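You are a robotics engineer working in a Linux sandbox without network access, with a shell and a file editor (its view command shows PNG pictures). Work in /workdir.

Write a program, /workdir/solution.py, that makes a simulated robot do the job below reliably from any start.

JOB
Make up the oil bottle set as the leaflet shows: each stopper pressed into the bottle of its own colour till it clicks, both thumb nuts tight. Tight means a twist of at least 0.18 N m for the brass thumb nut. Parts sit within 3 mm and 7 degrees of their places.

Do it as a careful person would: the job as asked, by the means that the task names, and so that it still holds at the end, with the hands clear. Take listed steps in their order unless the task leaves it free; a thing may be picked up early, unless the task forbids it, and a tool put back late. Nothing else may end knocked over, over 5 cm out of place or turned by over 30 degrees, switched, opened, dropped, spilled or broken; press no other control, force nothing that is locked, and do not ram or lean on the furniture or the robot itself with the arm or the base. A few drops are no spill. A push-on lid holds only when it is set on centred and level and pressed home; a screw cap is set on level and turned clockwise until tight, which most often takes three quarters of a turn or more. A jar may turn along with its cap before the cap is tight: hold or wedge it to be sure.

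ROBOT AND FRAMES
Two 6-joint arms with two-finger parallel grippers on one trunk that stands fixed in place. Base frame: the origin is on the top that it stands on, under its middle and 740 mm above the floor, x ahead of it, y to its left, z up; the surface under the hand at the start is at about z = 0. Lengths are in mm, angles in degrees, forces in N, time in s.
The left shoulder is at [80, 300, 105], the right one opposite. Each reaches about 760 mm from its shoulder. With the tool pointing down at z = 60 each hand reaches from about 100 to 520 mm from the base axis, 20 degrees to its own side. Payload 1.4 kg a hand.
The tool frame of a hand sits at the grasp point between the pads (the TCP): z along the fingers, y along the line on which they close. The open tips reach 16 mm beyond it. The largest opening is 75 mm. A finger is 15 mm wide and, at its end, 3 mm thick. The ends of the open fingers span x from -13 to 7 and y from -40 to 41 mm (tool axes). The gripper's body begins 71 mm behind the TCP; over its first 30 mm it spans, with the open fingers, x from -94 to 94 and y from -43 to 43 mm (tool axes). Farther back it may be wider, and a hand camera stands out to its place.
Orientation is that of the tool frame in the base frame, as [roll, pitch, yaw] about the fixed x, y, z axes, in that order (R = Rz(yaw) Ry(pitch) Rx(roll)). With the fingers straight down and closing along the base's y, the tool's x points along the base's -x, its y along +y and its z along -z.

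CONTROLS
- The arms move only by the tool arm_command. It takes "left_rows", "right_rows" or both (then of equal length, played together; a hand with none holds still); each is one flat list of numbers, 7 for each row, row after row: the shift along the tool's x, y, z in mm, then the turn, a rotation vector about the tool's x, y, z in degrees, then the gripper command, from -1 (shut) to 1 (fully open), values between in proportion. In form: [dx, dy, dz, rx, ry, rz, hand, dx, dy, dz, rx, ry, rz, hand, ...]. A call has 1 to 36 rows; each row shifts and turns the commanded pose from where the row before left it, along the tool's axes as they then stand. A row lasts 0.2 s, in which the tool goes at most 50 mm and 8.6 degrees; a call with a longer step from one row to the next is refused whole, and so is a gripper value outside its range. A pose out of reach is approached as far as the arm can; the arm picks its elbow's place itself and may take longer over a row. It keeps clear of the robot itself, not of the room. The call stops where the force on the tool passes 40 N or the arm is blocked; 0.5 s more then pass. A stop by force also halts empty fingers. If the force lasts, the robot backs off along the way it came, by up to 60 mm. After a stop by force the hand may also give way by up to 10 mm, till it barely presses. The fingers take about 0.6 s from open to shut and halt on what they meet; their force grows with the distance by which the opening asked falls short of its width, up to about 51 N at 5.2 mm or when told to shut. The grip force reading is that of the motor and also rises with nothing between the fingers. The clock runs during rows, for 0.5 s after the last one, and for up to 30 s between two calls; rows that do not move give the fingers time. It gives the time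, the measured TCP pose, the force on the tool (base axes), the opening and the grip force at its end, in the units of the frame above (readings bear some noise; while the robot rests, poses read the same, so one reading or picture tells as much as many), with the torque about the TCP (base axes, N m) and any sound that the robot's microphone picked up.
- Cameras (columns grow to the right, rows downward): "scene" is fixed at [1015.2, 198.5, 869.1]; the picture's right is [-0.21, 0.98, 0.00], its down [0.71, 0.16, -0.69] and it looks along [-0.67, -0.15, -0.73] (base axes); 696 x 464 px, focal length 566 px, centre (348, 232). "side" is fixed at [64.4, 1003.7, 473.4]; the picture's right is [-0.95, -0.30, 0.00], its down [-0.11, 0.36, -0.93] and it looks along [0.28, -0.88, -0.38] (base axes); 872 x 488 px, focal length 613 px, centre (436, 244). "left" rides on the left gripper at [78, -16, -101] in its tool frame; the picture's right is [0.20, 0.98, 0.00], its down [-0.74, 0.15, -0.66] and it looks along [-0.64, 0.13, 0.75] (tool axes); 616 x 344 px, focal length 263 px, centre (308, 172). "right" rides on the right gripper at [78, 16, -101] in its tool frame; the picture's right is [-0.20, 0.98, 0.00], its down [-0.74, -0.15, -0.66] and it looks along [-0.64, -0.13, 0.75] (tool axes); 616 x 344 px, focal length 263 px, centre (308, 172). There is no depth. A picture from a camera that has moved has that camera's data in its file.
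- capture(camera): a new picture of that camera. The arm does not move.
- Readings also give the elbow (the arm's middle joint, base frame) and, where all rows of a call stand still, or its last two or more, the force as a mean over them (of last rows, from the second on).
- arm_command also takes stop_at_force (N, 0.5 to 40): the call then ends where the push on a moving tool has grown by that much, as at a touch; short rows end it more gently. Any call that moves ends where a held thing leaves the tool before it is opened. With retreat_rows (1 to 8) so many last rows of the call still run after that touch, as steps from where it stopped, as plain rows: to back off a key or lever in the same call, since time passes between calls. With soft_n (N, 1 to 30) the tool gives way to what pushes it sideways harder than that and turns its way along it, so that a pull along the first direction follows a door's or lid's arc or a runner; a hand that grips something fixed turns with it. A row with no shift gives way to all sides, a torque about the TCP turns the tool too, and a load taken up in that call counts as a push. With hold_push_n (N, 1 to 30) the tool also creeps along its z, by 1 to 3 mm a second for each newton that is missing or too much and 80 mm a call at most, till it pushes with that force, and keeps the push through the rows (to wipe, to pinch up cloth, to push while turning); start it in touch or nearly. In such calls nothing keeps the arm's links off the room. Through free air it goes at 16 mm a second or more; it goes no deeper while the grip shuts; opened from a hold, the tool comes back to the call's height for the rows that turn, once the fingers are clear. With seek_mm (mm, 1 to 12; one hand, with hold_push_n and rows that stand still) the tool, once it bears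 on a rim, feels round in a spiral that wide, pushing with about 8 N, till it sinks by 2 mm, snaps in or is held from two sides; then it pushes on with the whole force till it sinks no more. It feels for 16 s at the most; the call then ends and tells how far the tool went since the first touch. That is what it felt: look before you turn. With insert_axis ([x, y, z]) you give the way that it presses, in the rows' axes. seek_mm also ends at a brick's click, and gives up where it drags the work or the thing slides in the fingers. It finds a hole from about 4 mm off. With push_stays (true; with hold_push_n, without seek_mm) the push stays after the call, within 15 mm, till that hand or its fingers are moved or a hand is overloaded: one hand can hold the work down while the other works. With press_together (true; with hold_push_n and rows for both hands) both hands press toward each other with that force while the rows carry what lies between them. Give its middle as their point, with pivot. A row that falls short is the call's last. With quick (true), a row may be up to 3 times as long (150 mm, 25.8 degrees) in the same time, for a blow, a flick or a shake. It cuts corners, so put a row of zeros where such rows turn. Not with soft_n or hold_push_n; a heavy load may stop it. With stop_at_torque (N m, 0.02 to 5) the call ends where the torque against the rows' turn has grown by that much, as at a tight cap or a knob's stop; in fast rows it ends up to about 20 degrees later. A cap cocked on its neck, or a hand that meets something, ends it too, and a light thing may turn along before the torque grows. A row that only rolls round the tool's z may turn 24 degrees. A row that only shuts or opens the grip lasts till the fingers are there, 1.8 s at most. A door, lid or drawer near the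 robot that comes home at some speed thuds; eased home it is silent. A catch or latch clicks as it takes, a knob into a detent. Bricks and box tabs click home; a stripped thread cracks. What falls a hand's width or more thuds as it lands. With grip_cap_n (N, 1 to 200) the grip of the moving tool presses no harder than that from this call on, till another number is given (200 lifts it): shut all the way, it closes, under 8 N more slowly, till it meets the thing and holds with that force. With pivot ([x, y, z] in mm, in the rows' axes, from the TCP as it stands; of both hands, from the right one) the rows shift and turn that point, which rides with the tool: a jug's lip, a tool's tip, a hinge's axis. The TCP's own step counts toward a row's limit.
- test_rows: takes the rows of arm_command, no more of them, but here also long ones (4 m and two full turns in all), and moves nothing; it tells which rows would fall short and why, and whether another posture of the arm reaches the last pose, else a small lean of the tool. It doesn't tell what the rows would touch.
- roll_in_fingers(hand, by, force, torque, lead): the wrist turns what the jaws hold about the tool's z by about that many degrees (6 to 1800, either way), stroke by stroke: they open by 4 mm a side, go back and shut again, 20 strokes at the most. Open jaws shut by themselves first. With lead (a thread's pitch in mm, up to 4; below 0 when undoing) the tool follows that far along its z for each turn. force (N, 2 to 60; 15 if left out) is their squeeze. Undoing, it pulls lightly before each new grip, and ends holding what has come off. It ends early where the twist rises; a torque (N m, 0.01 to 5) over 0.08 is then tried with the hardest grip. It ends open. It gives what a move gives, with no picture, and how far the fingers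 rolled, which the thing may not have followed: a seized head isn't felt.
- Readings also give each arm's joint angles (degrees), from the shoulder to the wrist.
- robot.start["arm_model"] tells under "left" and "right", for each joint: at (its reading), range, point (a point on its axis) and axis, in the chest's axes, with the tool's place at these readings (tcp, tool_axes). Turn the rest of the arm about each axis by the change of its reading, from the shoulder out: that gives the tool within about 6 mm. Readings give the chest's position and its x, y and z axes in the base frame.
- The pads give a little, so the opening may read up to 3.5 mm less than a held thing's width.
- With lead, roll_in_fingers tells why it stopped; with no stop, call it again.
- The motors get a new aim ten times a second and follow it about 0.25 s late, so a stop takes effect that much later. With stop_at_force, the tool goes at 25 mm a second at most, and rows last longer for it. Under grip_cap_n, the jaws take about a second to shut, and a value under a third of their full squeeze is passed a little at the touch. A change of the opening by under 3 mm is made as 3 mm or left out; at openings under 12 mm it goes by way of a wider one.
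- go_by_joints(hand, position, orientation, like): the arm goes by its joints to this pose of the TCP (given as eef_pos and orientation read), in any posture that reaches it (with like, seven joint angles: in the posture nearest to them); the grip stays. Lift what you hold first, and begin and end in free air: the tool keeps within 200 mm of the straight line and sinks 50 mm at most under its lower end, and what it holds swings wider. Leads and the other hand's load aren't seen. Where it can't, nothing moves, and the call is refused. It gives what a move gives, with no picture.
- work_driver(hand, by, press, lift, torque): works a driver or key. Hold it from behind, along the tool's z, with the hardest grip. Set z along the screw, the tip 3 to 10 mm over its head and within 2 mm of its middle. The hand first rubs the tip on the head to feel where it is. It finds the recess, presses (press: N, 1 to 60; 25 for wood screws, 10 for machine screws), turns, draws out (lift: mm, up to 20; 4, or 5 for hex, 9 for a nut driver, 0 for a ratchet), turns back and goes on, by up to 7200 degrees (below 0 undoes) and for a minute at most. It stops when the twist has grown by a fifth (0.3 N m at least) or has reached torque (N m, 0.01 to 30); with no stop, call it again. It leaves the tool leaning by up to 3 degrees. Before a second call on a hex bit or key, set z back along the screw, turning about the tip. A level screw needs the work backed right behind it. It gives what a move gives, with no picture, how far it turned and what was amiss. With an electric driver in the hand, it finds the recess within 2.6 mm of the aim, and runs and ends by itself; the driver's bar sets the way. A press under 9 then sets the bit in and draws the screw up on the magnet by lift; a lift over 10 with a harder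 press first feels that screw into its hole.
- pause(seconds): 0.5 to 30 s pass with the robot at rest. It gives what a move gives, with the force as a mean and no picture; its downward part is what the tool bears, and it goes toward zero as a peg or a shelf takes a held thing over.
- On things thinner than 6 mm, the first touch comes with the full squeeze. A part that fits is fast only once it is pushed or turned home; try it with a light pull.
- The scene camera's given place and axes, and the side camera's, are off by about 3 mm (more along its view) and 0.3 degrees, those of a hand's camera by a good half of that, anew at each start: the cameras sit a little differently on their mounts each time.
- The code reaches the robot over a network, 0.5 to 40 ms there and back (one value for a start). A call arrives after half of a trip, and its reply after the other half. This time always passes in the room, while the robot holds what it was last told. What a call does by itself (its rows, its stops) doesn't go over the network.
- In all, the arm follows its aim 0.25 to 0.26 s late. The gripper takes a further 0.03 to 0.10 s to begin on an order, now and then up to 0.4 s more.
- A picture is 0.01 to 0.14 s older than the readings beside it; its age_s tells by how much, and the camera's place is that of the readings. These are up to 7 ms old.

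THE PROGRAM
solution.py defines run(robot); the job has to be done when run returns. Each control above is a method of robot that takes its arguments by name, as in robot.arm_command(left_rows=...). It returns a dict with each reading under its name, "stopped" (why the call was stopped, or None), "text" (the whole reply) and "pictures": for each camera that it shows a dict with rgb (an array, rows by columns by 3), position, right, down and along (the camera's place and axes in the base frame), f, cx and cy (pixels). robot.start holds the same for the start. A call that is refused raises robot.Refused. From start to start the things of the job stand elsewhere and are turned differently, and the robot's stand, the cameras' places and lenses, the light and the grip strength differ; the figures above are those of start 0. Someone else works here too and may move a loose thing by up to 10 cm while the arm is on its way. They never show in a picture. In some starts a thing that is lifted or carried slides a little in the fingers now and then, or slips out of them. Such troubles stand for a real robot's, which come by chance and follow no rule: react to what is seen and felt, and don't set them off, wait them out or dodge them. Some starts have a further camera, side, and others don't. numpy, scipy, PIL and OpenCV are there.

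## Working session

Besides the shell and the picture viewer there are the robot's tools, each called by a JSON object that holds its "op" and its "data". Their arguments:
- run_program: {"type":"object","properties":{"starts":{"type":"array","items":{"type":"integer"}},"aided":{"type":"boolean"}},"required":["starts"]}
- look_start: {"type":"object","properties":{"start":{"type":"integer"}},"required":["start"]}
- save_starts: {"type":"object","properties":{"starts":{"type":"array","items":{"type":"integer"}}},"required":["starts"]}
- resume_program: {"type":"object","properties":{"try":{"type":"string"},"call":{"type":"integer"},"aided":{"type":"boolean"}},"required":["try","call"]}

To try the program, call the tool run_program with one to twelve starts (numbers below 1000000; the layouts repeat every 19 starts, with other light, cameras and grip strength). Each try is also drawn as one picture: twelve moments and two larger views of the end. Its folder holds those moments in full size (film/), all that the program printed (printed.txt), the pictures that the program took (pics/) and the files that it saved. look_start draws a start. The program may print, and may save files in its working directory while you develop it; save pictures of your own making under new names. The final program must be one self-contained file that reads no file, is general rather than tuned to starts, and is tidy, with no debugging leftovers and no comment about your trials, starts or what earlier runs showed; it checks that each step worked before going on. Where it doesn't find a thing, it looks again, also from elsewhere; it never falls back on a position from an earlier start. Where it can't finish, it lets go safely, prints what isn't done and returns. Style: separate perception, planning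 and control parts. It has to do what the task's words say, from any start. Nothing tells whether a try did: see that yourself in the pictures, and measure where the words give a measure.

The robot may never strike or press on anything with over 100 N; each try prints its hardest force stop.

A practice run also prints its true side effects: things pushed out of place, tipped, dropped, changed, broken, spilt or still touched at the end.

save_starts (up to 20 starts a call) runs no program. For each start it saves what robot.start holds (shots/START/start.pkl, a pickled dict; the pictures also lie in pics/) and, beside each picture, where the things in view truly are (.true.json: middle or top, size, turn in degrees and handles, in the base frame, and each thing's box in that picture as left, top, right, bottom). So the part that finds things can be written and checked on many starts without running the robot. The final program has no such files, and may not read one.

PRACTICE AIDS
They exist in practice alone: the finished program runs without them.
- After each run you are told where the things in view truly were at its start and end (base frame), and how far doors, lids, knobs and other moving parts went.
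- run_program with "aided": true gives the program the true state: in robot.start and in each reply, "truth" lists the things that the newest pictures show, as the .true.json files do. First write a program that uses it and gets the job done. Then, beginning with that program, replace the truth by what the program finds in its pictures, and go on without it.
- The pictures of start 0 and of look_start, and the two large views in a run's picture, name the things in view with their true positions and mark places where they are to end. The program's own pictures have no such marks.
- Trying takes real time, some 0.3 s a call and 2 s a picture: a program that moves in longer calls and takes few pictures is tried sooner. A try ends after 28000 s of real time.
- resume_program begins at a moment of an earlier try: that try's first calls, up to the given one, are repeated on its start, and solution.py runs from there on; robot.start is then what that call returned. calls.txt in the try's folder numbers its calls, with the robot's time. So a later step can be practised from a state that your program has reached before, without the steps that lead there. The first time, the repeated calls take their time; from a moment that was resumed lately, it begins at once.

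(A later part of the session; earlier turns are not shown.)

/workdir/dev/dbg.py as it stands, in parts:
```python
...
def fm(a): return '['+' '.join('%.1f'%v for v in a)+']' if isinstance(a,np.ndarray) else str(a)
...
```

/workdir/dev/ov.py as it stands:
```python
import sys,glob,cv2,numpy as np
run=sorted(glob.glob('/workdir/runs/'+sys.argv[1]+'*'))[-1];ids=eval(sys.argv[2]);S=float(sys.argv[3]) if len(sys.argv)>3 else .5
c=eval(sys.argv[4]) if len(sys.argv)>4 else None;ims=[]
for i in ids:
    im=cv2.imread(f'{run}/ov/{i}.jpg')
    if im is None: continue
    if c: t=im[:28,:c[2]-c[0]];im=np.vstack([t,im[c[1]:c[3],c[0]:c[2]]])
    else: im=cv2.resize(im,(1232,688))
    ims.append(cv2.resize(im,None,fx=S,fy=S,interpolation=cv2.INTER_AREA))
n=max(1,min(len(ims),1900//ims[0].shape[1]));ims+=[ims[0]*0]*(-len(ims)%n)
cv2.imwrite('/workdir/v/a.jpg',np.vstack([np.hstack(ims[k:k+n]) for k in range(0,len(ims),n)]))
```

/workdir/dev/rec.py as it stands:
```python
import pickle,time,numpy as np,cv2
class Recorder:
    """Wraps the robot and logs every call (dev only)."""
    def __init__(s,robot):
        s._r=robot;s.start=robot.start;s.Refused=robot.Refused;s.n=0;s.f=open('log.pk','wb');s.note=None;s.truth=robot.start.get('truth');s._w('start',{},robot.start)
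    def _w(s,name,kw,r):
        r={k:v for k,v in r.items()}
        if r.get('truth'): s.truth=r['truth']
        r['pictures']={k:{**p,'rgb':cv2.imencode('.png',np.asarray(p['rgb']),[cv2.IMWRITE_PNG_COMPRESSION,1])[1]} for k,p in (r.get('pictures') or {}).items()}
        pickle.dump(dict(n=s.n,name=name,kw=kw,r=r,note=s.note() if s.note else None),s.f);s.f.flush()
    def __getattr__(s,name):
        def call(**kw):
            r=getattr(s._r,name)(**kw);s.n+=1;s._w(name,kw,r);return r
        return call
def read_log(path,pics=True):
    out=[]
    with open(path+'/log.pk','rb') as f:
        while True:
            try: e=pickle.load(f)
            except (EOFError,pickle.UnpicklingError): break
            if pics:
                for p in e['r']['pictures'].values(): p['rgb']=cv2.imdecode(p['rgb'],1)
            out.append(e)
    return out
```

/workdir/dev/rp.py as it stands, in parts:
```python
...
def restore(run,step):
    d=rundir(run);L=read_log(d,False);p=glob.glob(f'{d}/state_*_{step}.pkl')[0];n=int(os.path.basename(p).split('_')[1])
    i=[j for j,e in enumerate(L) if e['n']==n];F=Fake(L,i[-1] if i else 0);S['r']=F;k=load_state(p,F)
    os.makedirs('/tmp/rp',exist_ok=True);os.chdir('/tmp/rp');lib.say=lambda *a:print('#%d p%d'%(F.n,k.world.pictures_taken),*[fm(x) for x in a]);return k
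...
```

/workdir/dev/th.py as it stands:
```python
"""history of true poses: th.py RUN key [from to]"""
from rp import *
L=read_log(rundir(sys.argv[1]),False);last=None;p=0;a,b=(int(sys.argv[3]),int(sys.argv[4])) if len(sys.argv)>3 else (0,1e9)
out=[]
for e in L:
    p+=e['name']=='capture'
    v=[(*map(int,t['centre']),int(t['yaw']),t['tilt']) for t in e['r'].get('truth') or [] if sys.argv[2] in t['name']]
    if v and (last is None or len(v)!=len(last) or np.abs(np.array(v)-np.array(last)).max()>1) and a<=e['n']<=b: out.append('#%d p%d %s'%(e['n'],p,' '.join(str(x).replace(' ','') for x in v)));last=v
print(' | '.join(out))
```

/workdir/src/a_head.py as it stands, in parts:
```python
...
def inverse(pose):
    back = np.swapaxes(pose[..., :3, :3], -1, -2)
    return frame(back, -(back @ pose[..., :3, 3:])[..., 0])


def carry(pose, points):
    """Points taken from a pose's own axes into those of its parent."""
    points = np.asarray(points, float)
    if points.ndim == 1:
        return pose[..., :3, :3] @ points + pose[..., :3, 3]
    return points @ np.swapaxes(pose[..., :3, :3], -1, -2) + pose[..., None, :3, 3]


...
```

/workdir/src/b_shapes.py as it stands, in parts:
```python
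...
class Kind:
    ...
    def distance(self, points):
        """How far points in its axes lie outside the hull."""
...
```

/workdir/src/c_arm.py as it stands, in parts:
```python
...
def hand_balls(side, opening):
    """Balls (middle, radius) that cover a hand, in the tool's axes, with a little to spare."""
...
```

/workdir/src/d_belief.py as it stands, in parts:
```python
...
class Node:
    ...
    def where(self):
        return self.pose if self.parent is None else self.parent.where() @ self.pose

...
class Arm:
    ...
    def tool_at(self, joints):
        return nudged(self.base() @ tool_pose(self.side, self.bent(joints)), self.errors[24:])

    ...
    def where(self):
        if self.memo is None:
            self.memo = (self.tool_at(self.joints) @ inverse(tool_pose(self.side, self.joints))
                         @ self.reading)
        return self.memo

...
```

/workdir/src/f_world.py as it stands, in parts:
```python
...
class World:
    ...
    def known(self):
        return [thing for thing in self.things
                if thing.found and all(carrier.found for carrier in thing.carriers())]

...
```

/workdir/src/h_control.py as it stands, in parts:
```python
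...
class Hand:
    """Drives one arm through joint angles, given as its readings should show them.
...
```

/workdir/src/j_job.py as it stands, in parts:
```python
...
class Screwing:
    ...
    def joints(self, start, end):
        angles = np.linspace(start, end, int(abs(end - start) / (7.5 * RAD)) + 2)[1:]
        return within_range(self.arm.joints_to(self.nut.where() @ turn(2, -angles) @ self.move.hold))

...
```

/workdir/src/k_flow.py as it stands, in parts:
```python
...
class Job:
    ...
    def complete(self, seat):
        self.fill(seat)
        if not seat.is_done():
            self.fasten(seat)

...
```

```bash
cd /workdir; python dev/ov.py 033_start24 "[157,158,159,160]" 0.7; python dev/th.py 033_start24 "black stopper" 340 400; grep -n "#3[5-7]" runs/033_start24/say.txt | head; cat src/c_arm.py
```

```text
#340 p147 (346,362,14,-39,93) | #374 p160 (346,362,14,-42,93)
5:112 #36 p17    miss [-0.1 0.3 0.1 -1.3 -0.4 38.3] F [-0.7 0.6 -1.0]
107:559 #352 p153    miss [0.4 0.0 -0.2 -0.3 -0.3 36.4] F [0.4 0.4 -0.7]
108:563 #354 p154    miss [0.3 0.1 0.1 0.8 0.9 24.3] F [-0.2 0.2 -0.6]
109:563 #354 p154   gate 33.5 height 24.3
110:565 #356 p155    miss [0.4 0.4 0.2 0.5 0.4 2.5] F [0.8 -0.9 1.2]
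111:565 #356 p155   down -1.5
112:569 #360 p156 released collar 0.98 [-0.0 -0.0 0.0 0.8 0.4 -0.5]
113:574 #363 p157 == black stopper left 9.7 to black bottle [0.0 0.0 128.0] hold [-10.2 -77.5 -12.6 -5.9 1.6 8.3]
114:581 #371 p160 SETBACK the left hand doesn't get to the black stopper
# ======================================================================
# The arms' geometry
# ======================================================================
SIDES = {"left": 1, "right": -1}
JOINT_AXES = (2, 1, 1, 1, 0, 2)
JOINT_POINTS = np.array([[60, 0, 0], [80, 0, 105], [80, 0, 369.05], [325, 0, 429],
                         [325, 0, 355], [325, 0, 355]])
TOOL_AT_ZERO = frame(np.diag([-1.0, 1.0, -1.0]), (281, 0, 188.7))
JOINT_LOW = np.array([-148, -88, -66, -178, -88, -118]) * RAD
JOINT_HIGH = np.array([148, 118, 85, -2, 88, 118]) * RAD
STIFFNESS = np.array([80, 80, 80, 10, 10, 10])
LINK_MASSES = ((1, (80, 0, 240), 1.2), (2, (210, 0, 415), 1.0), (3, (335, 0, 400), 0.45),
               (4, (325, 0, 340), 0.4), (5, (320, 0, 270), 0.7))


def link_poses(side, joints):
    """How far each link is moved from its place at zero angles."""
    pose, poses = shift(y=300 * side), []
    for k, (axis, point) in enumerate(zip(JOINT_AXES, JOINT_POINTS)):
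        step = turn(axis, joints[..., k])
        step[..., :3, 3] = point - step[..., :3, :3] @ point
        pose = pose @ step
        poses.append(pose)
    return poses


def tool_pose(side, joints):
    return link_poses(side, joints)[-1] @ TOOL_AT_ZERO


def joints_for(side, pose):
    """The joint angles for a tool pose, whatever their ranges; NaN out of reach."""
    wrist = carry(pose @ inverse(TOOL_AT_ZERO), JOINT_POINTS[5]) - (60, 300 * side, 0)
    swing = np.arctan2(wrist[..., 1], wrist[..., 0])
    rest = (turn(2, -swing) @ pose @ inverse(TOOL_AT_ZERO))[..., :3, :3]
    pitch = np.arctan2(rest[..., 0, 2], rest[..., 2, 2])
    out = np.hypot(wrist[..., 0], wrist[..., 1]) + 74 * np.sin(pitch) - 20
    up = wrist[..., 2] + 74 * np.cos(pitch) - 105
    upper, fore = 264.05, np.hypot(245, 59.95)
    bend = (out ** 2 + up ** 2 - upper ** 2 - fore ** 2) / (2 * upper * fore)
    bend = np.arccos(np.where(np.abs(bend) < 0.99, bend, np.nan))
    lift = np.arctan2(out, up) - np.arctan2(fore * np.sin(bend), upper + fore * np.cos(bend))
    elbow = bend - np.arctan2(245, 59.95)
    return np.stack([swing, lift, elbow, wrapped(pitch - lift - elbow + 1.5) - 1.5,
                     np.arcsin(np.clip(-rest[..., 1, 2], -1, 1)),
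                     np.arctan2(rest[..., 1, 0], rest[..., 1, 1])], -1)


def joint_room(joints):
    """The least distance of a joint from the end of its range, or of the wrist from the first
    joint's axis; far below zero out of reach."""
    room = np.minimum(joints - JOINT_LOW, JOINT_HIGH - joints).min(-1)
    lift, fore, pitch = np.moveaxis(np.cumsum(joints[..., 1:4], -1), -1, 0)
    out = 20 + 264 * np.sin(lift) + 245 * np.cos(fore) + 60 * np.sin(fore) - 74 * np.sin(pitch)
    return np.nan_to_num(np.minimum(room, (out - 45) / 300), nan=-9)


def joint_effects(side, joints):
    """The tool's step, in its own axes, for a turn of each joint."""
    links = link_poses(side, joints)
    back = inverse(links[-1] @ TOOL_AT_ZERO)
    return np.stack([adjoint(back @ link @ shift(*point))[:, axis]
                     for link, axis, point in zip(links, JOINT_AXES, JOINT_POINTS)], 1)


def weight_torques(side, joints):
    """The torque of the arm's own weight at each joint, in N m."""
    links = link_poses(side, joints)
    torques = np.zeros(joints.shape)
    total = moment = 0
    for k, place, mass in LINK_MASSES[::-1]:
        total, moment = total + mass, moment + mass * carry(links[k], place)
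        lever = moment - total * carry(links[k], JOINT_POINTS[k])
        axis = links[k][..., :3, JOINT_AXES[k]]
        torques[..., k] = 0.00981 * (axis[..., 1] * lever[..., 0] - axis[..., 0] * lever[..., 1])
    return torques


def giving_way(side, joints, force, twist=(0, 0, 0)):
    """How far the soft joints give way to a force (N) and a twist (N m) on the tool."""
    links = link_poses(side, joints)
    tip = carry(links[-1], TOOL_AT_ZERO[:3, 3])
    return np.stack([dot(link[..., :3, axis], np.cross(tip - carry(link, point), force) / 1000 + twist)
                     for link, axis, point in zip(links, JOINT_AXES, JOINT_POINTS)], -1) / STIFFNESS


def finger_corners(opening, side):
    """The corners of one finger in the tool's axes."""
    return np.array([(x, side * (opening / 2 + y), z) for x, inner, outer, z in (
        (7, 0, 2.5, 12), (-5, 0, 2.5, 12), (7, 1, 6, -16), (-30, 1, 6, -16),
        (7, 3, 23, -54), (-62, 3, 23, -54), (7, 3, 23, -72), (-62, 3, 23, -72))
        for y in (inner, outer)])


def gripper_solids(opening):
    """What of the gripper blocks its own camera's view."""
    reach = max(opening / 2 + 23, 44)
    return [Solid(finger_corners(opening, -1)), Solid(finger_corners(opening, 1)),
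            Solid(corners((-90, -reach, -90), (7, reach, -66)))]


def chain_of_balls(start, end, count, radius):
    return np.c_[np.linspace(start, end, count), np.full(count, radius)]


LINK_BALLS = (
    (1, chain_of_balls((80, 0, 140), (80, 0, 369), 7, 48)),
    (2, np.vstack([chain_of_balls((100, 0, 400), (140, 0, 429), 2, 50),
                   chain_of_balls((180, 0, 429), (325, 0, 429), 5, 45)])),
    (3, np.array([(375, 0, 400, 40), (375, 0, 355, 42), (395, 0, 355, 42)])),
    (4, np.array([(325, 0, 355, 42)])))
LINK_COUNT = sum(len(balls) for _, balls in LINK_BALLS)


def foot_balls(side):
    return chain_of_balls((60, 300 * side, 25), (60, 300 * side, 105), 3, 42)


@functools.lru_cache(64)
def hand_balls(side, opening):
    """Balls (middle, radius) that cover a hand, in the tool's axes, with a little to spare."""
    balls = [chain_of_balls((-44, 0, -105), (-44, 0, -140), 3, 33), [(-82, 0, -95, 19)],
             chain_of_balls((-8, -4 * side, -132), (68, -15 * side, -116), 14, 5.5),
             [(82, -17 * side, -105, 26)]]
    balls += [chain_of_balls((-81, y, -76), (-3, y, -76), 5, 15) for y in (-32, -11, 11, 32)]
    for z, back, half, count in ((13.5, -4, 1.6, 4), (7, -8, 2.2, 4), (0, -13, 2.8, 5),
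                                 (-8, -19, 3.4, 5), (-17, -25, 4.5, 5), (-28, -33, 7, 4),
                                 (-41, -42, 10, 4), (-57, -85, 13, 6)):
        y = opening / 2 + half - 0.04 * z
        balls += [chain_of_balls((8 - half, s * y, z), (back, s * y, z), count, half) for s in (-1, 1)]
    return np.vstack(balls)


def arm_balls(side, joints, held):
    """The middles and radii of the balls over an arm's links and of those that its tool holds."""
    links = link_poses(side, joints)
    parts = [(links[k], balls) for k, balls in LINK_BALLS] + [(links[5] @ TOOL_AT_ZERO, held)]
    return (np.concatenate([carry(pose, balls[:, :3]) for pose, balls in parts], -2),
            np.concatenate([balls[:, 3] for _, balls in parts]))


def room_to_itself(side, joints, opening):
    """How far a hand stays from where the robot holds it off the arms' bases and its upper arm."""
    links, balls = link_poses(side, joints), hand_balls(side, opening)
    balls = balls[(balls[:, 3] > 6) | (balls[:, 2] > 10)]
    hand, radii = links[5] @ TOOL_AT_ZERO, balls[:, 3] - 12 * (balls[:, 0] > 80)
    bases = np.abs(np.abs(carry(hand, balls[:, :3]) - (60, 0, 0)) - (0, 300, 0)) - (36, 104, 60)
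    upper = np.abs(carry(inverse(links[1]) @ hand, balls[:, :3]) - (80, 0, 235)) - (0, 0, 135)
    return np.minimum(*[(np.linalg.norm(np.maximum(out, 0), axis=-1) - radii).min(-1) - margin
                        for out, margin in ((bases, 5), (upper, 49))])
```

View /workdir/v/a.jpg

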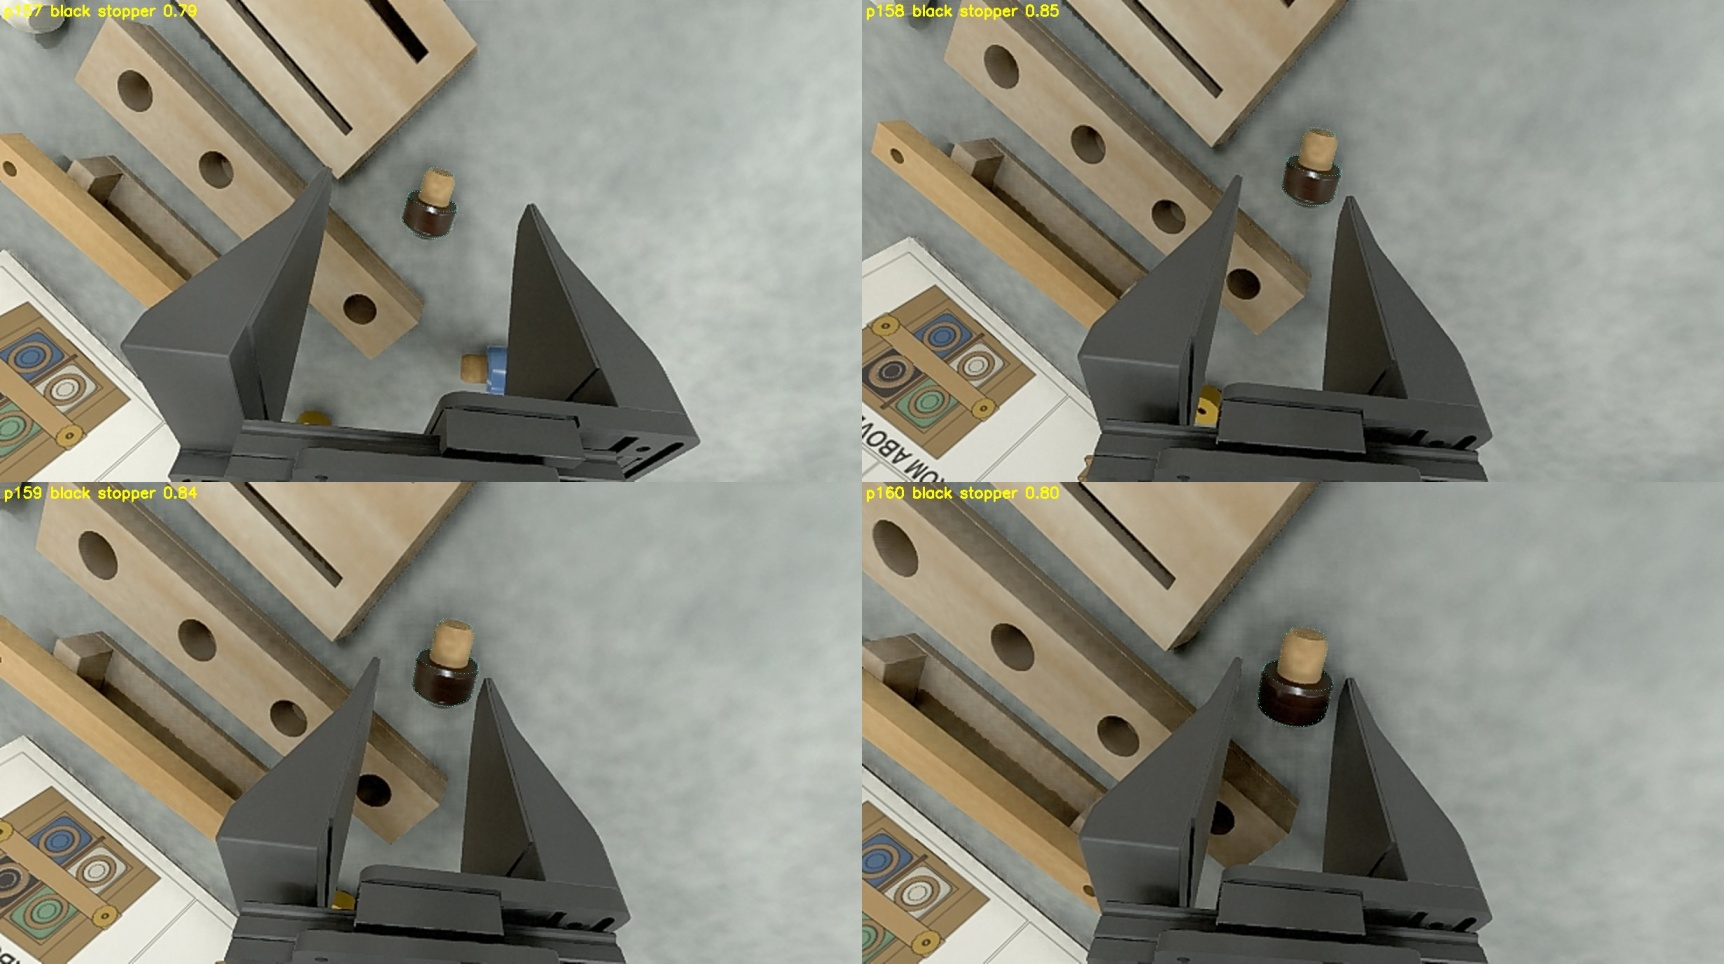

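```bash
cd /workdir; ls runs/033_start24/*.pkl | tail -3; cat > dev/q1.py <<'E'
from rp import *
k=restore('033_start24','10')
_g=Hand.settle
def settle(h,t,*a,**kw):
    _g(h,t,*a,**kw); print('settle err deg',fm((t-h.joints())/RAD),'q',fm(h.joints()/RAD),'tool',fm(h.arm.where()[:3,3]),'want',fm(h.arm.tool_at(t)[:3,3]), 'z',h.arm.where()[:3,2].round(2),h.arm.where()[:3,1].round(2))
Hand.settle=settle
try: k.complete(k.seats[10])
except Exception as e: print(repr(e))
w=k.world;arm=w.arms['left']
b=hand_balls(1,40);P=carry(arm.where(),b[:,:3])
print('table',(P[:,2]-b[:,3]).min())
for t in w.known():
    d=t.kind.distance(carry(inverse(t.where()),P))-b[:,3]
    if d.min()<15: print(t.name,d.min(),b[d.argmin()],t.where()[:3,3])
E
python dev/q1.py; cat src/b_shapes.py | sed -n 150,330p
```

```text
runs/033_start24/state_86_2.pkl
runs/033_start24/state_9_0.pkl
runs/033_start24/state_9_s.pkl
#361 p156
#362 p156
#363 p157 == black stopper left 9.7 to black bottle [0.0 0.0 128.0] hold [-10.2 -77.5 -12.6 -5.9 1.6 8.3]
#364 p157
#365 p157
#367 p158
settle err deg [-0.1 0.3 -0.2 0.1 0.1 0.2] q [22.6 31.0 -1.2 -14.6 -17.3 8.1] tool [347.7 365.3 45.9] want [348.2 365.2 45.1] z [-0.07 -0.34 -0.94] [-0.48  0.84 -0.26]
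#369 p159
#371 p160
settle err deg [-0.1 0.4 0.4 -0.8 0.3 -0.1] q [22.8 32.1 2.2 -19.7 -17.4 8.7] tool [348.0 364.9 23.7] want [348.1 365.4 19.0] z [-0.07 -0.34 -0.94] [-0.49  0.83 -0.26]
Setback("the left hand doesn't get to the black stopper")
table 2.9918793627357565
block 14.54921696885064 [-25.   -25.18 -17.     4.5 ] [411.89 298.23  -0.08]
black stopper 4.772231311839397 [ 2.93 21.06 13.5   1.6 ] [341.66 359.84  13.28]
    def outline(self, eye):
        """The edges that face an eye: points, the normals of the planes through them and the
        eye (pointing off the thing), their paints, and whether each lies on the silhouette."""
        points, tangent, first, second = (self.edges[:, k:k + 3] for k in (0, 3, 6, 9))
        paint = self.edges[:, 12].astype(int)
        sight = unit(eye - points)
        facing = np.stack([dot(first, sight), dot(second, sight)])
        hollow = paint == PAINTS.index("crease")
        seen = np.where(hollow, facing.min(0) > 0.15, facing.max(0) > 0.02)
        seen &= (facing.min(0) < 0.02) | (facing.min(0) > 0.12)
        across = np.cross(tangent, sight)
        seen &= dot(across, across) > 0.04
        across = unit(across) * np.where(dot(across, first + second) < 0, -1, 1)[:, None]
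        found = [(points[seen], across[seen], paint[seen], (facing.min(0) < 0.02)[seen])]
        for grid, normal, colour in self.skins:
            lean = dot(normal, eye - grid)
            for axis in (0, 1):
                here = np.nonzero(lean * np.roll(lean, -1, axis) < 0)
                if axis == 0:
                    here = tuple(index[here[0] < len(lean) - 1] for index in here)
                beside = list(here)
                beside[axis] = (here[axis] + 1) % lean.shape[axis]
                beside = tuple(beside)
                part = (lean[here] / (lean[here] - lean[beside]))[:, None]
                found.append((grid[here] + part * (grid[beside] - grid[here]),
                              unit(normal[here] + part * (normal[beside] - normal[here])),
                              np.full(len(part), colour), np.ones(len(part), bool)))
        return [np.concatenate(column) for column in zip(*found)]


PAINTS = ("crease", "oak", "beech", "brass", "pale", "dark", "green", "blue", "black", "white")
STUDS = (-82, 82)


def caddy_shape():
    boxes = [((-94, -68, 0), (94, 68, 9)),
             *mirrored((2.6, 57, 1), (68, 68, 45)), *mirrored((-9, 62.6, 1), (9, 68, 45), [1]),
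             *mirrored((57, 3.4, 1), (68, 68, 45)), *mirrored((62.6, -9, 1), (68, 9, 45), [0]),
             *mirrored((73.4, -10.5, 1), (90.8, 10.5, 184.2), [0])]
    shape, stud = Shape().boxes(boxes, "oak"), [(2.9, 184.2), (2.9, 208), (2.1, 209.1), (0, 209.1)]
    for x in STUDS:
        shape.turned(stud, "brass", (x, 0, 0)).plug(stud[:3], (x, 0, 0))
    return shape


def bottle_shape(paint):
    body = [(7.5, 2.5, 17.3), (7.5, 81, 17.3), (7.6, 85.5, 16.6), (8.5, 89, 13), (12, 94.5, 1.5)]
    neck = [(11.8, 97), (11.8, 128), (8.5, 128), (8.5, 100)]
    return (Shape().turned([(0, 2.5, 17.3), *body, *neck], paint).plug(body)
            .tube(8.5, 11.8, 92, 128))


def ring_shape(inner, outer, low, high, paint):
    middle = (inner, (low + high) / 2)
    profile = [middle, (inner, low), (outer, low), (outer, high), (inner, high), middle]
    return Shape().turned(profile, paint).tube(inner, outer, low, high)


def nut_shape():
    boss = [(0, 0), (6.6, 0), (6.6, 4)]
    return ring_shape(3.2, 12.7, 4, 16, "brass").turned(boss, "brass").plug(boss[1:])


def stopper_shape(paint):
    head, cork = [(13.1, 0), (13.1, 12.8), (8.5, 17.6)], [(5.9, -16), (7.9, -12.6), (7.9, 0)]
    return (Shape().turned([(7.9, 0), *head, (0, 18)], paint).turned([(0, -16), *cork], "oak")
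            .plug(head).plug(cork))


def divider_shape(half, slot, band, paint):
    return Shape().boxes([((-61.5, -half, band[0]), (61.5, half, band[1])),
                          *mirrored((slot, -half, 0), (61.5, half, 56), [0])], paint)


def bar_shape(size, holes, radius, paint):
    shape = Shape().boxes([(np.multiply(size, (-0.5, -0.5, 0)), np.multiply(size, (0.5, 0.5, 1)))],
                          paint)
    for x in holes:
        shape.rim(radius, size[2], (0, 1), (-1, 0), paint, (x, 0, 0))
    return shape


def rest_shape():
    return Shape().boxes([((-66.7, -21.7, 0), (66.7, 21.7, 4)),
                          *mirrored((53.2, -21.7, 1), (66.7, 21.7, 23), [0])], "beech")


def leaflet_shape():
    shape = Shape().boxes([((-211, 0, 0), (211, 2, 299))], "white", 8)
    return shape.join(Shape().boxes([((78, -0.5, 12), (175, 0, 83))], "oak", 5), (0, 0, 0))


class Kind:
    """A sort of thing.

    hull: boxes (low corner, high corner, radius of the upright edges) that hold it.
    rests: its poses on the table, but for their place and turn.
    turns: how many turns about its own z look alike.
    mark: a point of it and the paint that shows there."""

    def __init__(self, shape, hull, turns, mark, rests=(np.eye(4),), carries=(), most_lean=0,
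                 weight=0.1):
        self.shape, self.turns, self.mark, self.rests = shape, turns, mark, rests
        self.most_lean, self.weight = most_lean, weight
        low, high, self.rounding = (np.array(column, float) for column in zip(*hull))
        self.middles, self.halves = (low + high) / 2, np.abs(high - low) / 2
        self.bounds = corners((self.middles - self.halves).min(0), (self.middles + self.halves).max(0))
        self.middle, self.size = self.bounds.mean(0), np.linalg.norm(np.ptp(self.bounds, axis=0))
        self.carries, self.loaded = carries, Shape().join(shape, (0, 0, 0)) if carries else shape
        for name, at in carries:
            self.loaded.join(KINDS[name].shape, at)

    def balls(self):
        """Balls (middle, radius) that roughly fill the hull."""
        balls = []
        for middle, half in zip(self.middles, self.halves):
            radius = max(half.min(), half.max() / 9)
            spans = [np.linspace(-h, h, int(h / radius + 1.7)) for h in np.maximum(half - radius, 0)]
            balls += [(*(middle + at), radius * 1.1) for at in itertools.product(*spans)]
        return np.array(balls)

    def distance(self, points):
        """How far points in its axes lie outside the hull."""
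        out = np.abs(points[..., None, :] - self.middles) - self.halves
        flat = out[..., :2] + self.rounding[:, None]
        flat = (np.linalg.norm(np.maximum(flat, 0), axis=-1) + np.minimum(flat.max(-1), 0)
                - self.rounding)
        high = out[..., 2]
        return (np.hypot(np.maximum(flat, 0), np.maximum(high, 0))
                + np.minimum(np.maximum(flat, high), 0)).min(-1)


def block(x, y, low, high, rounding=0, at=0):
    return (at - x, -y, low), (at + x, y, high), rounding


def disc(radius, low, high, at=0):
    return block(radius, radius, low, high, radius, at)


COLOURS = ("black", "green", "blue", "white")
KINDS = {}
KINDS["caddy"] = Kind(caddy_shape(), [
    block(94, 68, 0, 9), *[(*box, 0) for box in mirrored((57, -68, 0), (68, 68, 45), [0])
                           + mirrored((-68, 57, 0), (68, 68, 45), [1])],
    *[block(9, 10.5, 0, 184.2, 0, x) for x in STUDS], *[disc(3, 184, 209, x) for x in STUDS]],
    2, ((0, 0, 30), "oak"), most_lean=15, weight=3.8)
KINDS["pale divider"] = Kind(divider_shape(3, 2.6, (0, 28), "pale"), [block(61.5, 3, 0, 56)],
                             2, ((0, 0, 20), "pale"), [shift(z=3) @ turn(0, np.pi / 2)])
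KINDS["dark divider"] = Kind(divider_shape(2, 3.6, (28, 56), "dark"), [block(61.5, 2, 0, 56)],
                             2, ((0, 0, 36), "dark"), [shift(z=2) @ turn(0, np.pi / 2)])
KINDS["handle"] = Kind(bar_shape((192, 22, 12), STUDS, 4, "oak"), [block(96, 11, 0, 12)],
                       2, ((0, 0, 6), "oak"), weight=0.4)
KINDS["rack"] = Kind(bar_shape((150, 90, 20), (), 0, "beech"), [block(75, 45, 0, 20)],
                     1, ((0, 0, 20), "beech"),
                     carries=(("pale divider", (0, -24, 6)), ("dark divider", (0, 24, 6))))
KINDS["rest"] = Kind(rest_shape(), [block(67, 22, 0, 4), block(7, 22, 0, 23, 0, -60),
                                    block(7, 22, 0, 23, 0, 60)],
                     2, ((0, 0, 29), "oak"), carries=(("handle", (0, 0, 23)),))
KINDS["block"] = Kind(bar_shape((210, 40, 24), (-78, -26, 26, 78), 9.5, "beech"),
                      [block(105, 20, 0, 24)], 2, ((0, 0, 24), "beech"))
KINDS["leaflet"] = Kind(leaflet_shape(), [((-212, -2, -5), (212, 30, 300), 0)],
                        1, ((126, 0, 48), "oak"), [turn(0, -29.5 * RAD)])
KINDS["collar"] = Kind(ring_shape(13.8, 19.9, 0, 11, "oak"), [disc(20, 0, 11)], 24, ((0, 0, 8), "oak"))
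KINDS["nut"] = Kind(nut_shape(), [disc(13, 0, 16)], 24, ((0, 0, 12), "brass"), weight=0.4)
for _colour in COLOURS:
    KINDS[_colour + " bottle"] = Kind(
        bottle_shape(_colour), [block(25, 25, 0, 87, 7), block(19, 19, 80, 93, 10), disc(12, 90, 128)],
        4, ((0, 0, 50), _colour), most_lean=35, weight=2.3)
    KINDS[_colour + " stopper"] = Kind(
        stopper_shape(_colour), [disc(13.2, 0, 18), disc(8, -16, 0)], 24,
        ((0, 0, -8), "oak") if _colour in ("white", "black") else ((0, 0, 8), _colour),
        [shift(z=13.3) @ turn(1, 93 * RAD), shift(z=12.4) @ turn(1, 69 * RAD)])
```

```bash
cd /workdir; grep -E "twist|stroke|fasten" runs/033_start22/say.txt | awk '{ if ($4=="twist") printf "%s:%s ", $5,$7; else printf "\n%s %s %s %s %s %s %s %s | ", $2,$4,$5,$6,$7,$8,$9,$10 }' | tail -n 42 | cut -c1-600; echo; for r in 030 031 032; do echo $r; grep -E "twist|fasten" runs/${r}_start11/say.txt | awk '{ if ($4=="twist") printf "%s:%s ", $5,$7; else printf "\n%s ", $0 }' | cut -c1-900; done; cat src/d_belief.py | sed -n 95,182p
```

```text
#656 stroke 1.4 [-82.0 0.2 201.6] [0.3 1.1 | 
#662 stroke 1.7 [-82.0 0.2 201.1] [0.3 1.1 | 
#668 stroke 2.1 [-82.0 0.2 200.7] [0.2 1.2 | 
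#674 stroke 2.4 [-82.0 0.2 200.3] [0.2 1.3 | 
#680 stroke 2.8 [-82.0 0.2 200.0] [0.2 1.4 | 
#686 stroke 3.1 [-82.0 0.2 199.7] [0.2 1.5 | 
#692 stroke 3.5 [-82.0 0.2 199.3] [0.1 1.5 | 
#698 stroke 3.8 [-82.0 0.2 199.0] [0.1 1.6 | 
#704 stroke 4.2 [-82.0 0.2 198.6] [0.1 1.7 | 
#710 stroke 4.5 [-82.0 0.3 198.2] [0.1 1.8 | 
#716 stroke 4.9 [-82.0 0.3 197.9] [0.1 1.8 | 
#722 stroke 5.2 [-82.0 0.3 197.5] [0.0 1.9 | 
#728 stroke 5.6 [-82.0 0.3 197.2] [0.0 2.0 | 
#734 stroke 5.9 [-82.0 0.3 196.8] [0.0 2.1 | 
#740 stroke 6.3 [-82.0 0.4 196.6] [0.0 2.2 | 
#746 stroke 6.6 [-82.0 0.4 196.6] [0.0 2.2 | 
#752 stroke 6.9 [-82.1 0.5 196.5] [-0.0 2.3 | 0:0.08 0:0.19 0:0.16 0:0.13 0:0.18 1:0.17 1:0.14 1:0.20 1:0.15 1:0.12 1:0.15 1:0.18 1:0.13 1:0.14 1:0.17 1:0.12 1:0.18 1:0.12 1:0.21 1:0.19 1:0.17 1:0.16 1:0.14 1:0.15 2:0.12 2:0.17 2:0.14 2:0.14 2:0.12 2:0.16 3:0.24 3:0.19 3:0.16 3:0.19 3:0.16 3:0.15 3:0.13 4:0.20 4:0.18 4:0.15 4:0.11 4:0.14 4:0.22 4:0.11 4:0.17 4:0.17 4:0.16 5:0.20 5:0.14 5:0.15 6:0.20 6:0.21 7:0.24 7:0.30 7:0.21 8:0.10 8:0.19 8:0.20 8:0.23 8:0.22 9:0.24 9:0.21 
#819 stroke 7.0 [-82.1 0.5 196.6] [-0.0 2.4 | 0:0.19 1:0.24 1:0.22 1:0.27 1:0.24 1:0.18 1:0.20 1:0.15 1:0.24 1:0.24 1:0.24 
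#864 == fasten nut right 9.9 110.0  | 
#881 stroke 0.3 [81.8 -0.1 202.7] [0.0 1.6 | 
#888 stroke 0.6 [81.8 -0.1 202.5] [-0.1 1.5 | 
#895 stroke 0.9 [81.8 -0.1 202.2] [-0.1 1.5 | 
#902 stroke 1.2 [81.8 -0.1 201.9] [-0.2 1.4 | 
#908 stroke 1.5 [81.8 -0.1 201.7] [-0.3 1.4 | 
#914 stroke 1.8 [81.8 -0.2 201.4] [-0.3 1.4 | 
#920 stroke 2.1 [81.7 -0.2 201.1] [-0.4 1.3 | 
#926 stroke 2.4 [81.7 -0.2 200.8] [-0.4 1.3 | 
#932 stroke 2.8 [81.7 -0.2 200.5] [-0.5 1.3 | 
#938 stroke 3.1 [81.7 -0.2 200.2] [-0.6 1.3 | 
#944 stroke 3.4 [81.7 -0.2 200.0] [-0.6 1.3 | 
#950 stroke 3.7 [81.7 -0.3 199.7] [-0.7 1.3 | 
#956 stroke 4.0 [81.7 -0.2 199.4] [-0.7 1.2 | 
#962 stroke 4.3 [81.7 -0.3 199.1] [-0.8 1.2 | 
#968 stroke 4.6 [81.7 -0.3 198.7] [-0.9 1.2 | 
#974 stroke 4.9 [81.6 -0.3 198.5] [-0.9 1.2 | 
#980 stroke 5.2 [81.6 -0.3 198.2] [-1.0 1.2 | 
#986 stroke 5.5 [81.6 -0.3 197.9] [-1.0 1.2 | 
#992 stroke 5.8 [81.5 -0.3 197.6] [-1.1 1.2 | 
#998 stroke 6.1 [81.5 -0.3 197.4] [-1.1 1.2 | 
#1005 stroke 6.4 [81.4 -0.3 197.3] [-1.2 1.1 | 
#1011 stroke 6.7 [81.4 -0.3 197.3] [-1.2 1.1 | 
#1017 stroke 7.0 [81.3 -0.3 197.2] [-1.3 1.1 | 0:0.36 0:0.27 0:0.28 

030

1071 #611 p281 == fasten nut right 9.9 110.0 
1550 #831 p330 == fasten nut right 15.7 90.0 2:0.20 4:0.33 6:0.25 8:0.26 10:0.21 12:0.14 14:0.09 16:0.09 18:0.02 20:0.00 22:0.23 24:0.28 26:0.34 28:0.34 30:0.38 
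1807 #989 p379 == fasten nut right 9.3 119.99999999999999 
1825 #1005 p391 == fasten nut right 9.3 119.99999999999999 
1844 #1021 p403 == fasten nut right 9.3 119.99999999999999 
1861 #1037 p415 == fasten nut right 9.3 119.99999999999999 
1878 #1053 p427 == fasten nut right 9.2 119.99999999999999 
031
032

class Arm:
    """An arm's readings, and by how much its tool truly lies off them.

    The errors are, six of each: the joints' zeros, their sag under weight, their slack
    (which changes as they move), the base's pose and the tool's pose (which has slack too)."""

    ZERO = np.array([2.5, 1.5, 0.7, 1.8, 2.8, 1.8]) * RAD
    SAG = np.array([0, 0.09, 0.15, 0.3, 0.6, 0]) * RAD
    SLACK = np.r_[np.array([0.1, 0.1, 0.1, 0.15, 0.2, 0.25]) * RAD, [0.05 * RAD] * 3, [0.7] * 3]

    def __init__(self, belief, name, readings):
        self.belief, self.name, self.side = belief, name, SIDES[name]
        self.errors = np.r_[np.zeros(6), self.SAG, np.zeros(18)]
        self.slot = belief.enrol(self, block_diag(
            np.diag(np.r_[self.ZERO, 0.7 * self.SAG] ** 2), spread(0.35, 2.5),
            np.diag(self.SLACK ** 2)))
        self.joints = self.memo = None
        self.read(readings)

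    def read(self, readings):
        """Takes in new readings; the slack is the less known the farther the joints went."""
        value = {key[len(self.name) + 1:]: item for key, item in readings.items()
                 if key.startswith(self.name + "_")}
        joints = (np.array(value["joint angles"])[[0, 1, 3, 4, 5, 6]] - (0, 0, 90, 90, 90, 0)) * RAD
        joints *= (-self.side, 1, 1, 1, self.side, self.side)
        if self.joints is not None:
            way = np.linalg.norm(joints - self.joints) / RAD
            self.unsettle(way / 40 + min(way, 2) / 25)
        self.joints, self.memo = joints, None
        self.reading = frame(Rotation.from_euler("xyz", value["orientation"], degrees=True)
                             .as_matrix(), value["eef_pos"])
        self.opening, self.force = value["opening"], np.array(value["force"])
        self.torque = np.array(value["wrist_torque"])

    def unsettle(self, amount):
        kept = np.exp(-amount)
        slack = slice(self.slot.start + 18, self.slot.stop)
        self.errors[18:] *= kept
        self.belief.covariance[slack] *= kept
        self.belief.covariance[:, slack] *= kept
        self.belief.covariance[slack, slack] += np.diag(self.SLACK ** 2) * (1 - kept ** 2)
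        self.memo = None

    def strain(self, millimetres):
        """Allows for the links' giving way to a push by about so much."""
        tool = slice(self.slot.start + 24, self.slot.stop)
        self.belief.covariance[tool, tool] += level_spread(
            self.where(), millimetres / 6, np.array([0.5, 0.5, 1]) * millimetres)

    def bent(self, joints):
        """The true angles at these readings."""
        zero, sag, _, slack, _ = self.errors.reshape(5, 6)
        return joints + zero + sag * weight_torques(self.side, joints) + slack

    def base(self):
        return nudged(shift(300), self.errors[12:18]) @ shift(-300)

    def tool_at(self, joints):
        return nudged(self.base() @ tool_pose(self.side, self.bent(joints)), self.errors[24:])

    def joints_to(self, pose):
        """The readings at which the tool truly has this pose."""
        pose = inverse(self.base()) @ pose @ inverse(nudged(np.eye(4), self.errors[24:]))
        true = joints = joints_for(self.side, pose)
        for _ in range(2):
            known = np.nan_to_num(joints)
            joints = true + known - self.bent(known)
        return joints

    def where(self):
        if self.memo is None:
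            self.memo = (self.tool_at(self.joints) @ inverse(tool_pose(self.side, self.joints))
                         @ self.reading)
        return self.memo

    def locate(self):
        pose = self.where()
        effects = joint_effects(self.side, self.bent(self.joints))
        change = np.zeros((6, len(self.belief.covariance)))
        change[:, self.slot] = np.hstack([
            effects, effects * weight_torques(self.side, self.joints),
            adjoint(inverse(pose) @ shift(300)), effects, np.eye(6)])
        return pose, change

    def correct(self, step):
        self.errors += step
        self.memo = None
```

```bash
cd /workdir; cat dev/ed.py; grep -n "fumbles" src/*.py; cat src/a_head.py; sed -n 1,94p src/d_belief.py
```

```text
def sub(f,a,b,n=1):
    f='/workdir/src/'+f if '/' not in f else f
    s=open(f).read();assert s.count(a)>=1,(f,a);open(f,'w').write(s.replace(a,b) if n==0 else s.replace(a,b,n))
def between(f,a,b,new):
    """replace from a (inclusive) up to b (exclusive; None = end)"""
    f='/workdir/src/'+f if '/' not in f else f
    s=open(f).read();i=s.index(a);j=len(s) if b is None else s.index(b,i+len(a));open(f,'w').write(s[:i]+new+s[j:])
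src/f_world.py:17:        self.freedom, self.fumbles = np.zeros((6, 6)), collections.Counter()
src/g_quest.py:189:        return (np.where(narrow, tight + 4, costs) + grasps.costs + 3 * thing.fumbles[arm],
src/g_quest.py:289:                if count > 3 and cost + 3 * nut.fumbles[arm] < best[0].cost:
src/g_quest.py:290:                    best = (Move(cost + 3 * nut.fumbles[arm], arm, nut, holds[start], 25, 6, None),
src/j_job.py:120:            thing.fumbles[arm] += 1
src/j_job.py:184:            thing.fumbles[self.arm] += 1
src/k_flow.py:185:            thing.fumbles[move.arm] += 1
"""Makes up the oil bottle set."""
import collections
import contextlib
import functools
import itertools
import re

import cv2
import numpy as np
from scipy.linalg import block_diag
from scipy.sparse.csgraph import dijkstra
from scipy.spatial import ConvexHull
from scipy.spatial.distance import cdist
from scipy.spatial.transform import Rotation

# ======================================================================
# Geometry
# ======================================================================
RAD = np.pi / 180
UP = np.array([0.0, 0.0, 1.0])


def unit(v):
    v = np.asarray(v, float)
    return v / np.maximum(np.linalg.norm(v, axis=-1, keepdims=True), 1e-12)


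def dot(a, b):
    return (a * b).sum(-1)


def rot(vector):
    return Rotation.from_rotvec(np.array(vector, float)).as_matrix()


def rotvec(matrix):
    return Rotation.from_matrix(matrix).as_rotvec()


def frame(rotation=None, place=(0, 0, 0)):
    """A 4 x 4 pose (or a stack of them)."""
    rotation = np.eye(3) if rotation is None else rotation
    place = np.asarray(place, float)
    pose = np.zeros(np.broadcast_shapes(rotation.shape[:-2], place.shape[:-1]) + (4, 4))
    pose[..., :3, :3] = rotation
    pose[..., :3, 3] = place
    pose[..., 3, 3] = 1
    return pose


def shift(x=0.0, y=0.0, z=0.0):
    return frame(None, (x, y, z))


def turn(axis, angle):
    """The pose of a turn about coordinate axis 0, 1 or 2."""
    pose = np.zeros(np.shape(angle) + (4, 4)) + np.eye(4)
    i, j = (axis + 1) % 3, (axis + 2) % 3
    pose[..., i, i] = pose[..., j, j] = np.cos(angle)
    pose[..., j, i], pose[..., i, j] = np.sin(angle), -np.sin(angle)
    return pose


def inverse(pose):
    back = np.swapaxes(pose[..., :3, :3], -1, -2)
    return frame(back, -(back @ pose[..., :3, 3:])[..., 0])


def carry(pose, points):
    """Points taken from a pose's own axes into those of its parent."""
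    points = np.asarray(points, float)
    if points.ndim == 1:
        return pose[..., :3, :3] @ points + pose[..., :3, 3]
    return points @ np.swapaxes(pose[..., :3, :3], -1, -2) + pose[..., None, :3, 3]


def nudged(pose, step):
    """The pose after a step (turn, shift) given in its own axes."""
    return pose @ frame(rot(step[:3]), step[3:])


def step_between(first, second):
    """The step (turn, shift) in the first pose's axes that leads to the second."""
    change = inverse(first) @ second
    return np.concatenate([rotvec(change[..., :3, :3]), change[..., :3, 3]], -1)


def yaw_of(pose):
    return np.arctan2(pose[1, 0], pose[0, 0])


def wrapped(angle, period=2 * np.pi):
    return (angle + period / 2) % period - period / 2


def adjoint(pose):
    """Takes a step in a pose's own axes into those of its parent."""
    rotation = pose[:3, :3]
    return np.block([[rotation, np.zeros((3, 3))],
                     [np.cross(pose[:3, 3], rotation.T).T, rotation]])


def spread(degrees, millimetres):
    """The covariance of a step with these standard deviations."""
    return np.diag(np.r_[np.ones(3) * degrees * RAD, np.ones(3) * millimetres] ** 2)


def moved(pose, by):
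    """The pose shifted along its parent's axes."""
    return frame(None, by) @ pose
# ======================================================================
# Perception: what is known about the arms, the cameras and the things
# ======================================================================
class Belief:
    """One Kalman filter over the errors of all poses."""

    def __init__(self):
        self.covariance = np.zeros((0, 0))
        self.nodes = []

    def enrol(self, node, covariance):
        start = len(self.covariance)
        self.covariance = block_diag(self.covariance, covariance)
        self.nodes.append(node)
        return slice(start, len(self.covariance))

    def between(self, first, second):
        """The second node's pose in the first's axes (None: the room's), and its derivative."""
        pose, change = second.locate()
        if first is None:
            return pose, change
        base, base_change = first.locate()
        pose = inverse(base) @ pose
        return pose, change - adjoint(inverse(pose)) @ base_change

    def expect(self, first, second):
        """The second node's pose in the first's axes, and its covariance."""
        pose, change = self.between(first, second)
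        return pose, change @ self.covariance @ change.T

    def observe(self, first, second, pose, information, pull=np.zeros(6)):
        """Takes in a measured pose of the second node in the first's axes.  A step x from
        that pose costs x information x / 2 - pull x."""
        total = np.zeros(len(self.covariance))
        for _ in range(3):
            now, change = self.between(first, second)
            shared = self.covariance @ change.T
            gain = shared @ np.linalg.inv(np.eye(6) + information @ change @ shared)
            step = gain @ (pull - information @ (step_between(pose, now) - change @ total)) - total
            total += step
            for node in self.nodes:
                node.correct(step[node.slot])
            if np.abs(change @ step)[:3].max() < 0.3 * RAD:
                break
        self.covariance -= gain @ information @ shared.T
        self.covariance = (self.covariance + self.covariance.T) / 2

    def loosen(self, node, covariance):
        self.covariance[node.slot, node.slot] += covariance

    def reset(self, node, parent, pose, covariance):
        node.parent, node.pose = parent, pose
        self.covariance[node.slot] = self.covariance[:, node.slot] = 0
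        self.loosen(node, covariance)

    def recast(self, node, change):
        """Moves a node's own axes by a pose."""
        node.pose, back = node.pose @ change, adjoint(inverse(change))
        self.covariance[node.slot] = back @ self.covariance[node.slot]
        self.covariance[:, node.slot] = self.covariance[:, node.slot] @ back.T
        node.freedom = back @ node.freedom @ back.T

    def hand_over(self, node, parent):
        """From now on the node rides on this parent."""
        node.pose, change = self.between(parent, node)
        node.parent = parent
        self.covariance[node.slot] = change @ self.covariance
        self.covariance[:, node.slot] = self.covariance @ change.T


class Node:
    """A pose in the filter.  It rides on its parent, or stands in the room."""

    def __init__(self, belief, parent, pose, covariance):
        self.belief, self.parent, self.pose = belief, parent, pose
        self.slot = belief.enrol(self, covariance)

    def locate(self):
        """The pose in the room, and its derivative by the filter's state."""
        if self.parent is None:
            pose, change = self.pose, np.zeros((6, len(self.belief.covariance)))
        else:
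            pose, change = self.parent.locate()
            pose, change = pose @ self.pose, adjoint(inverse(self.pose)) @ change
        change[:, self.slot] += np.eye(6)
        return pose, change

    def where(self):
        return self.pose if self.parent is None else self.parent.where() @ self.pose

    def correct(self, step):
        if step.any():
            self.pose = nudged(self.pose, step)
```

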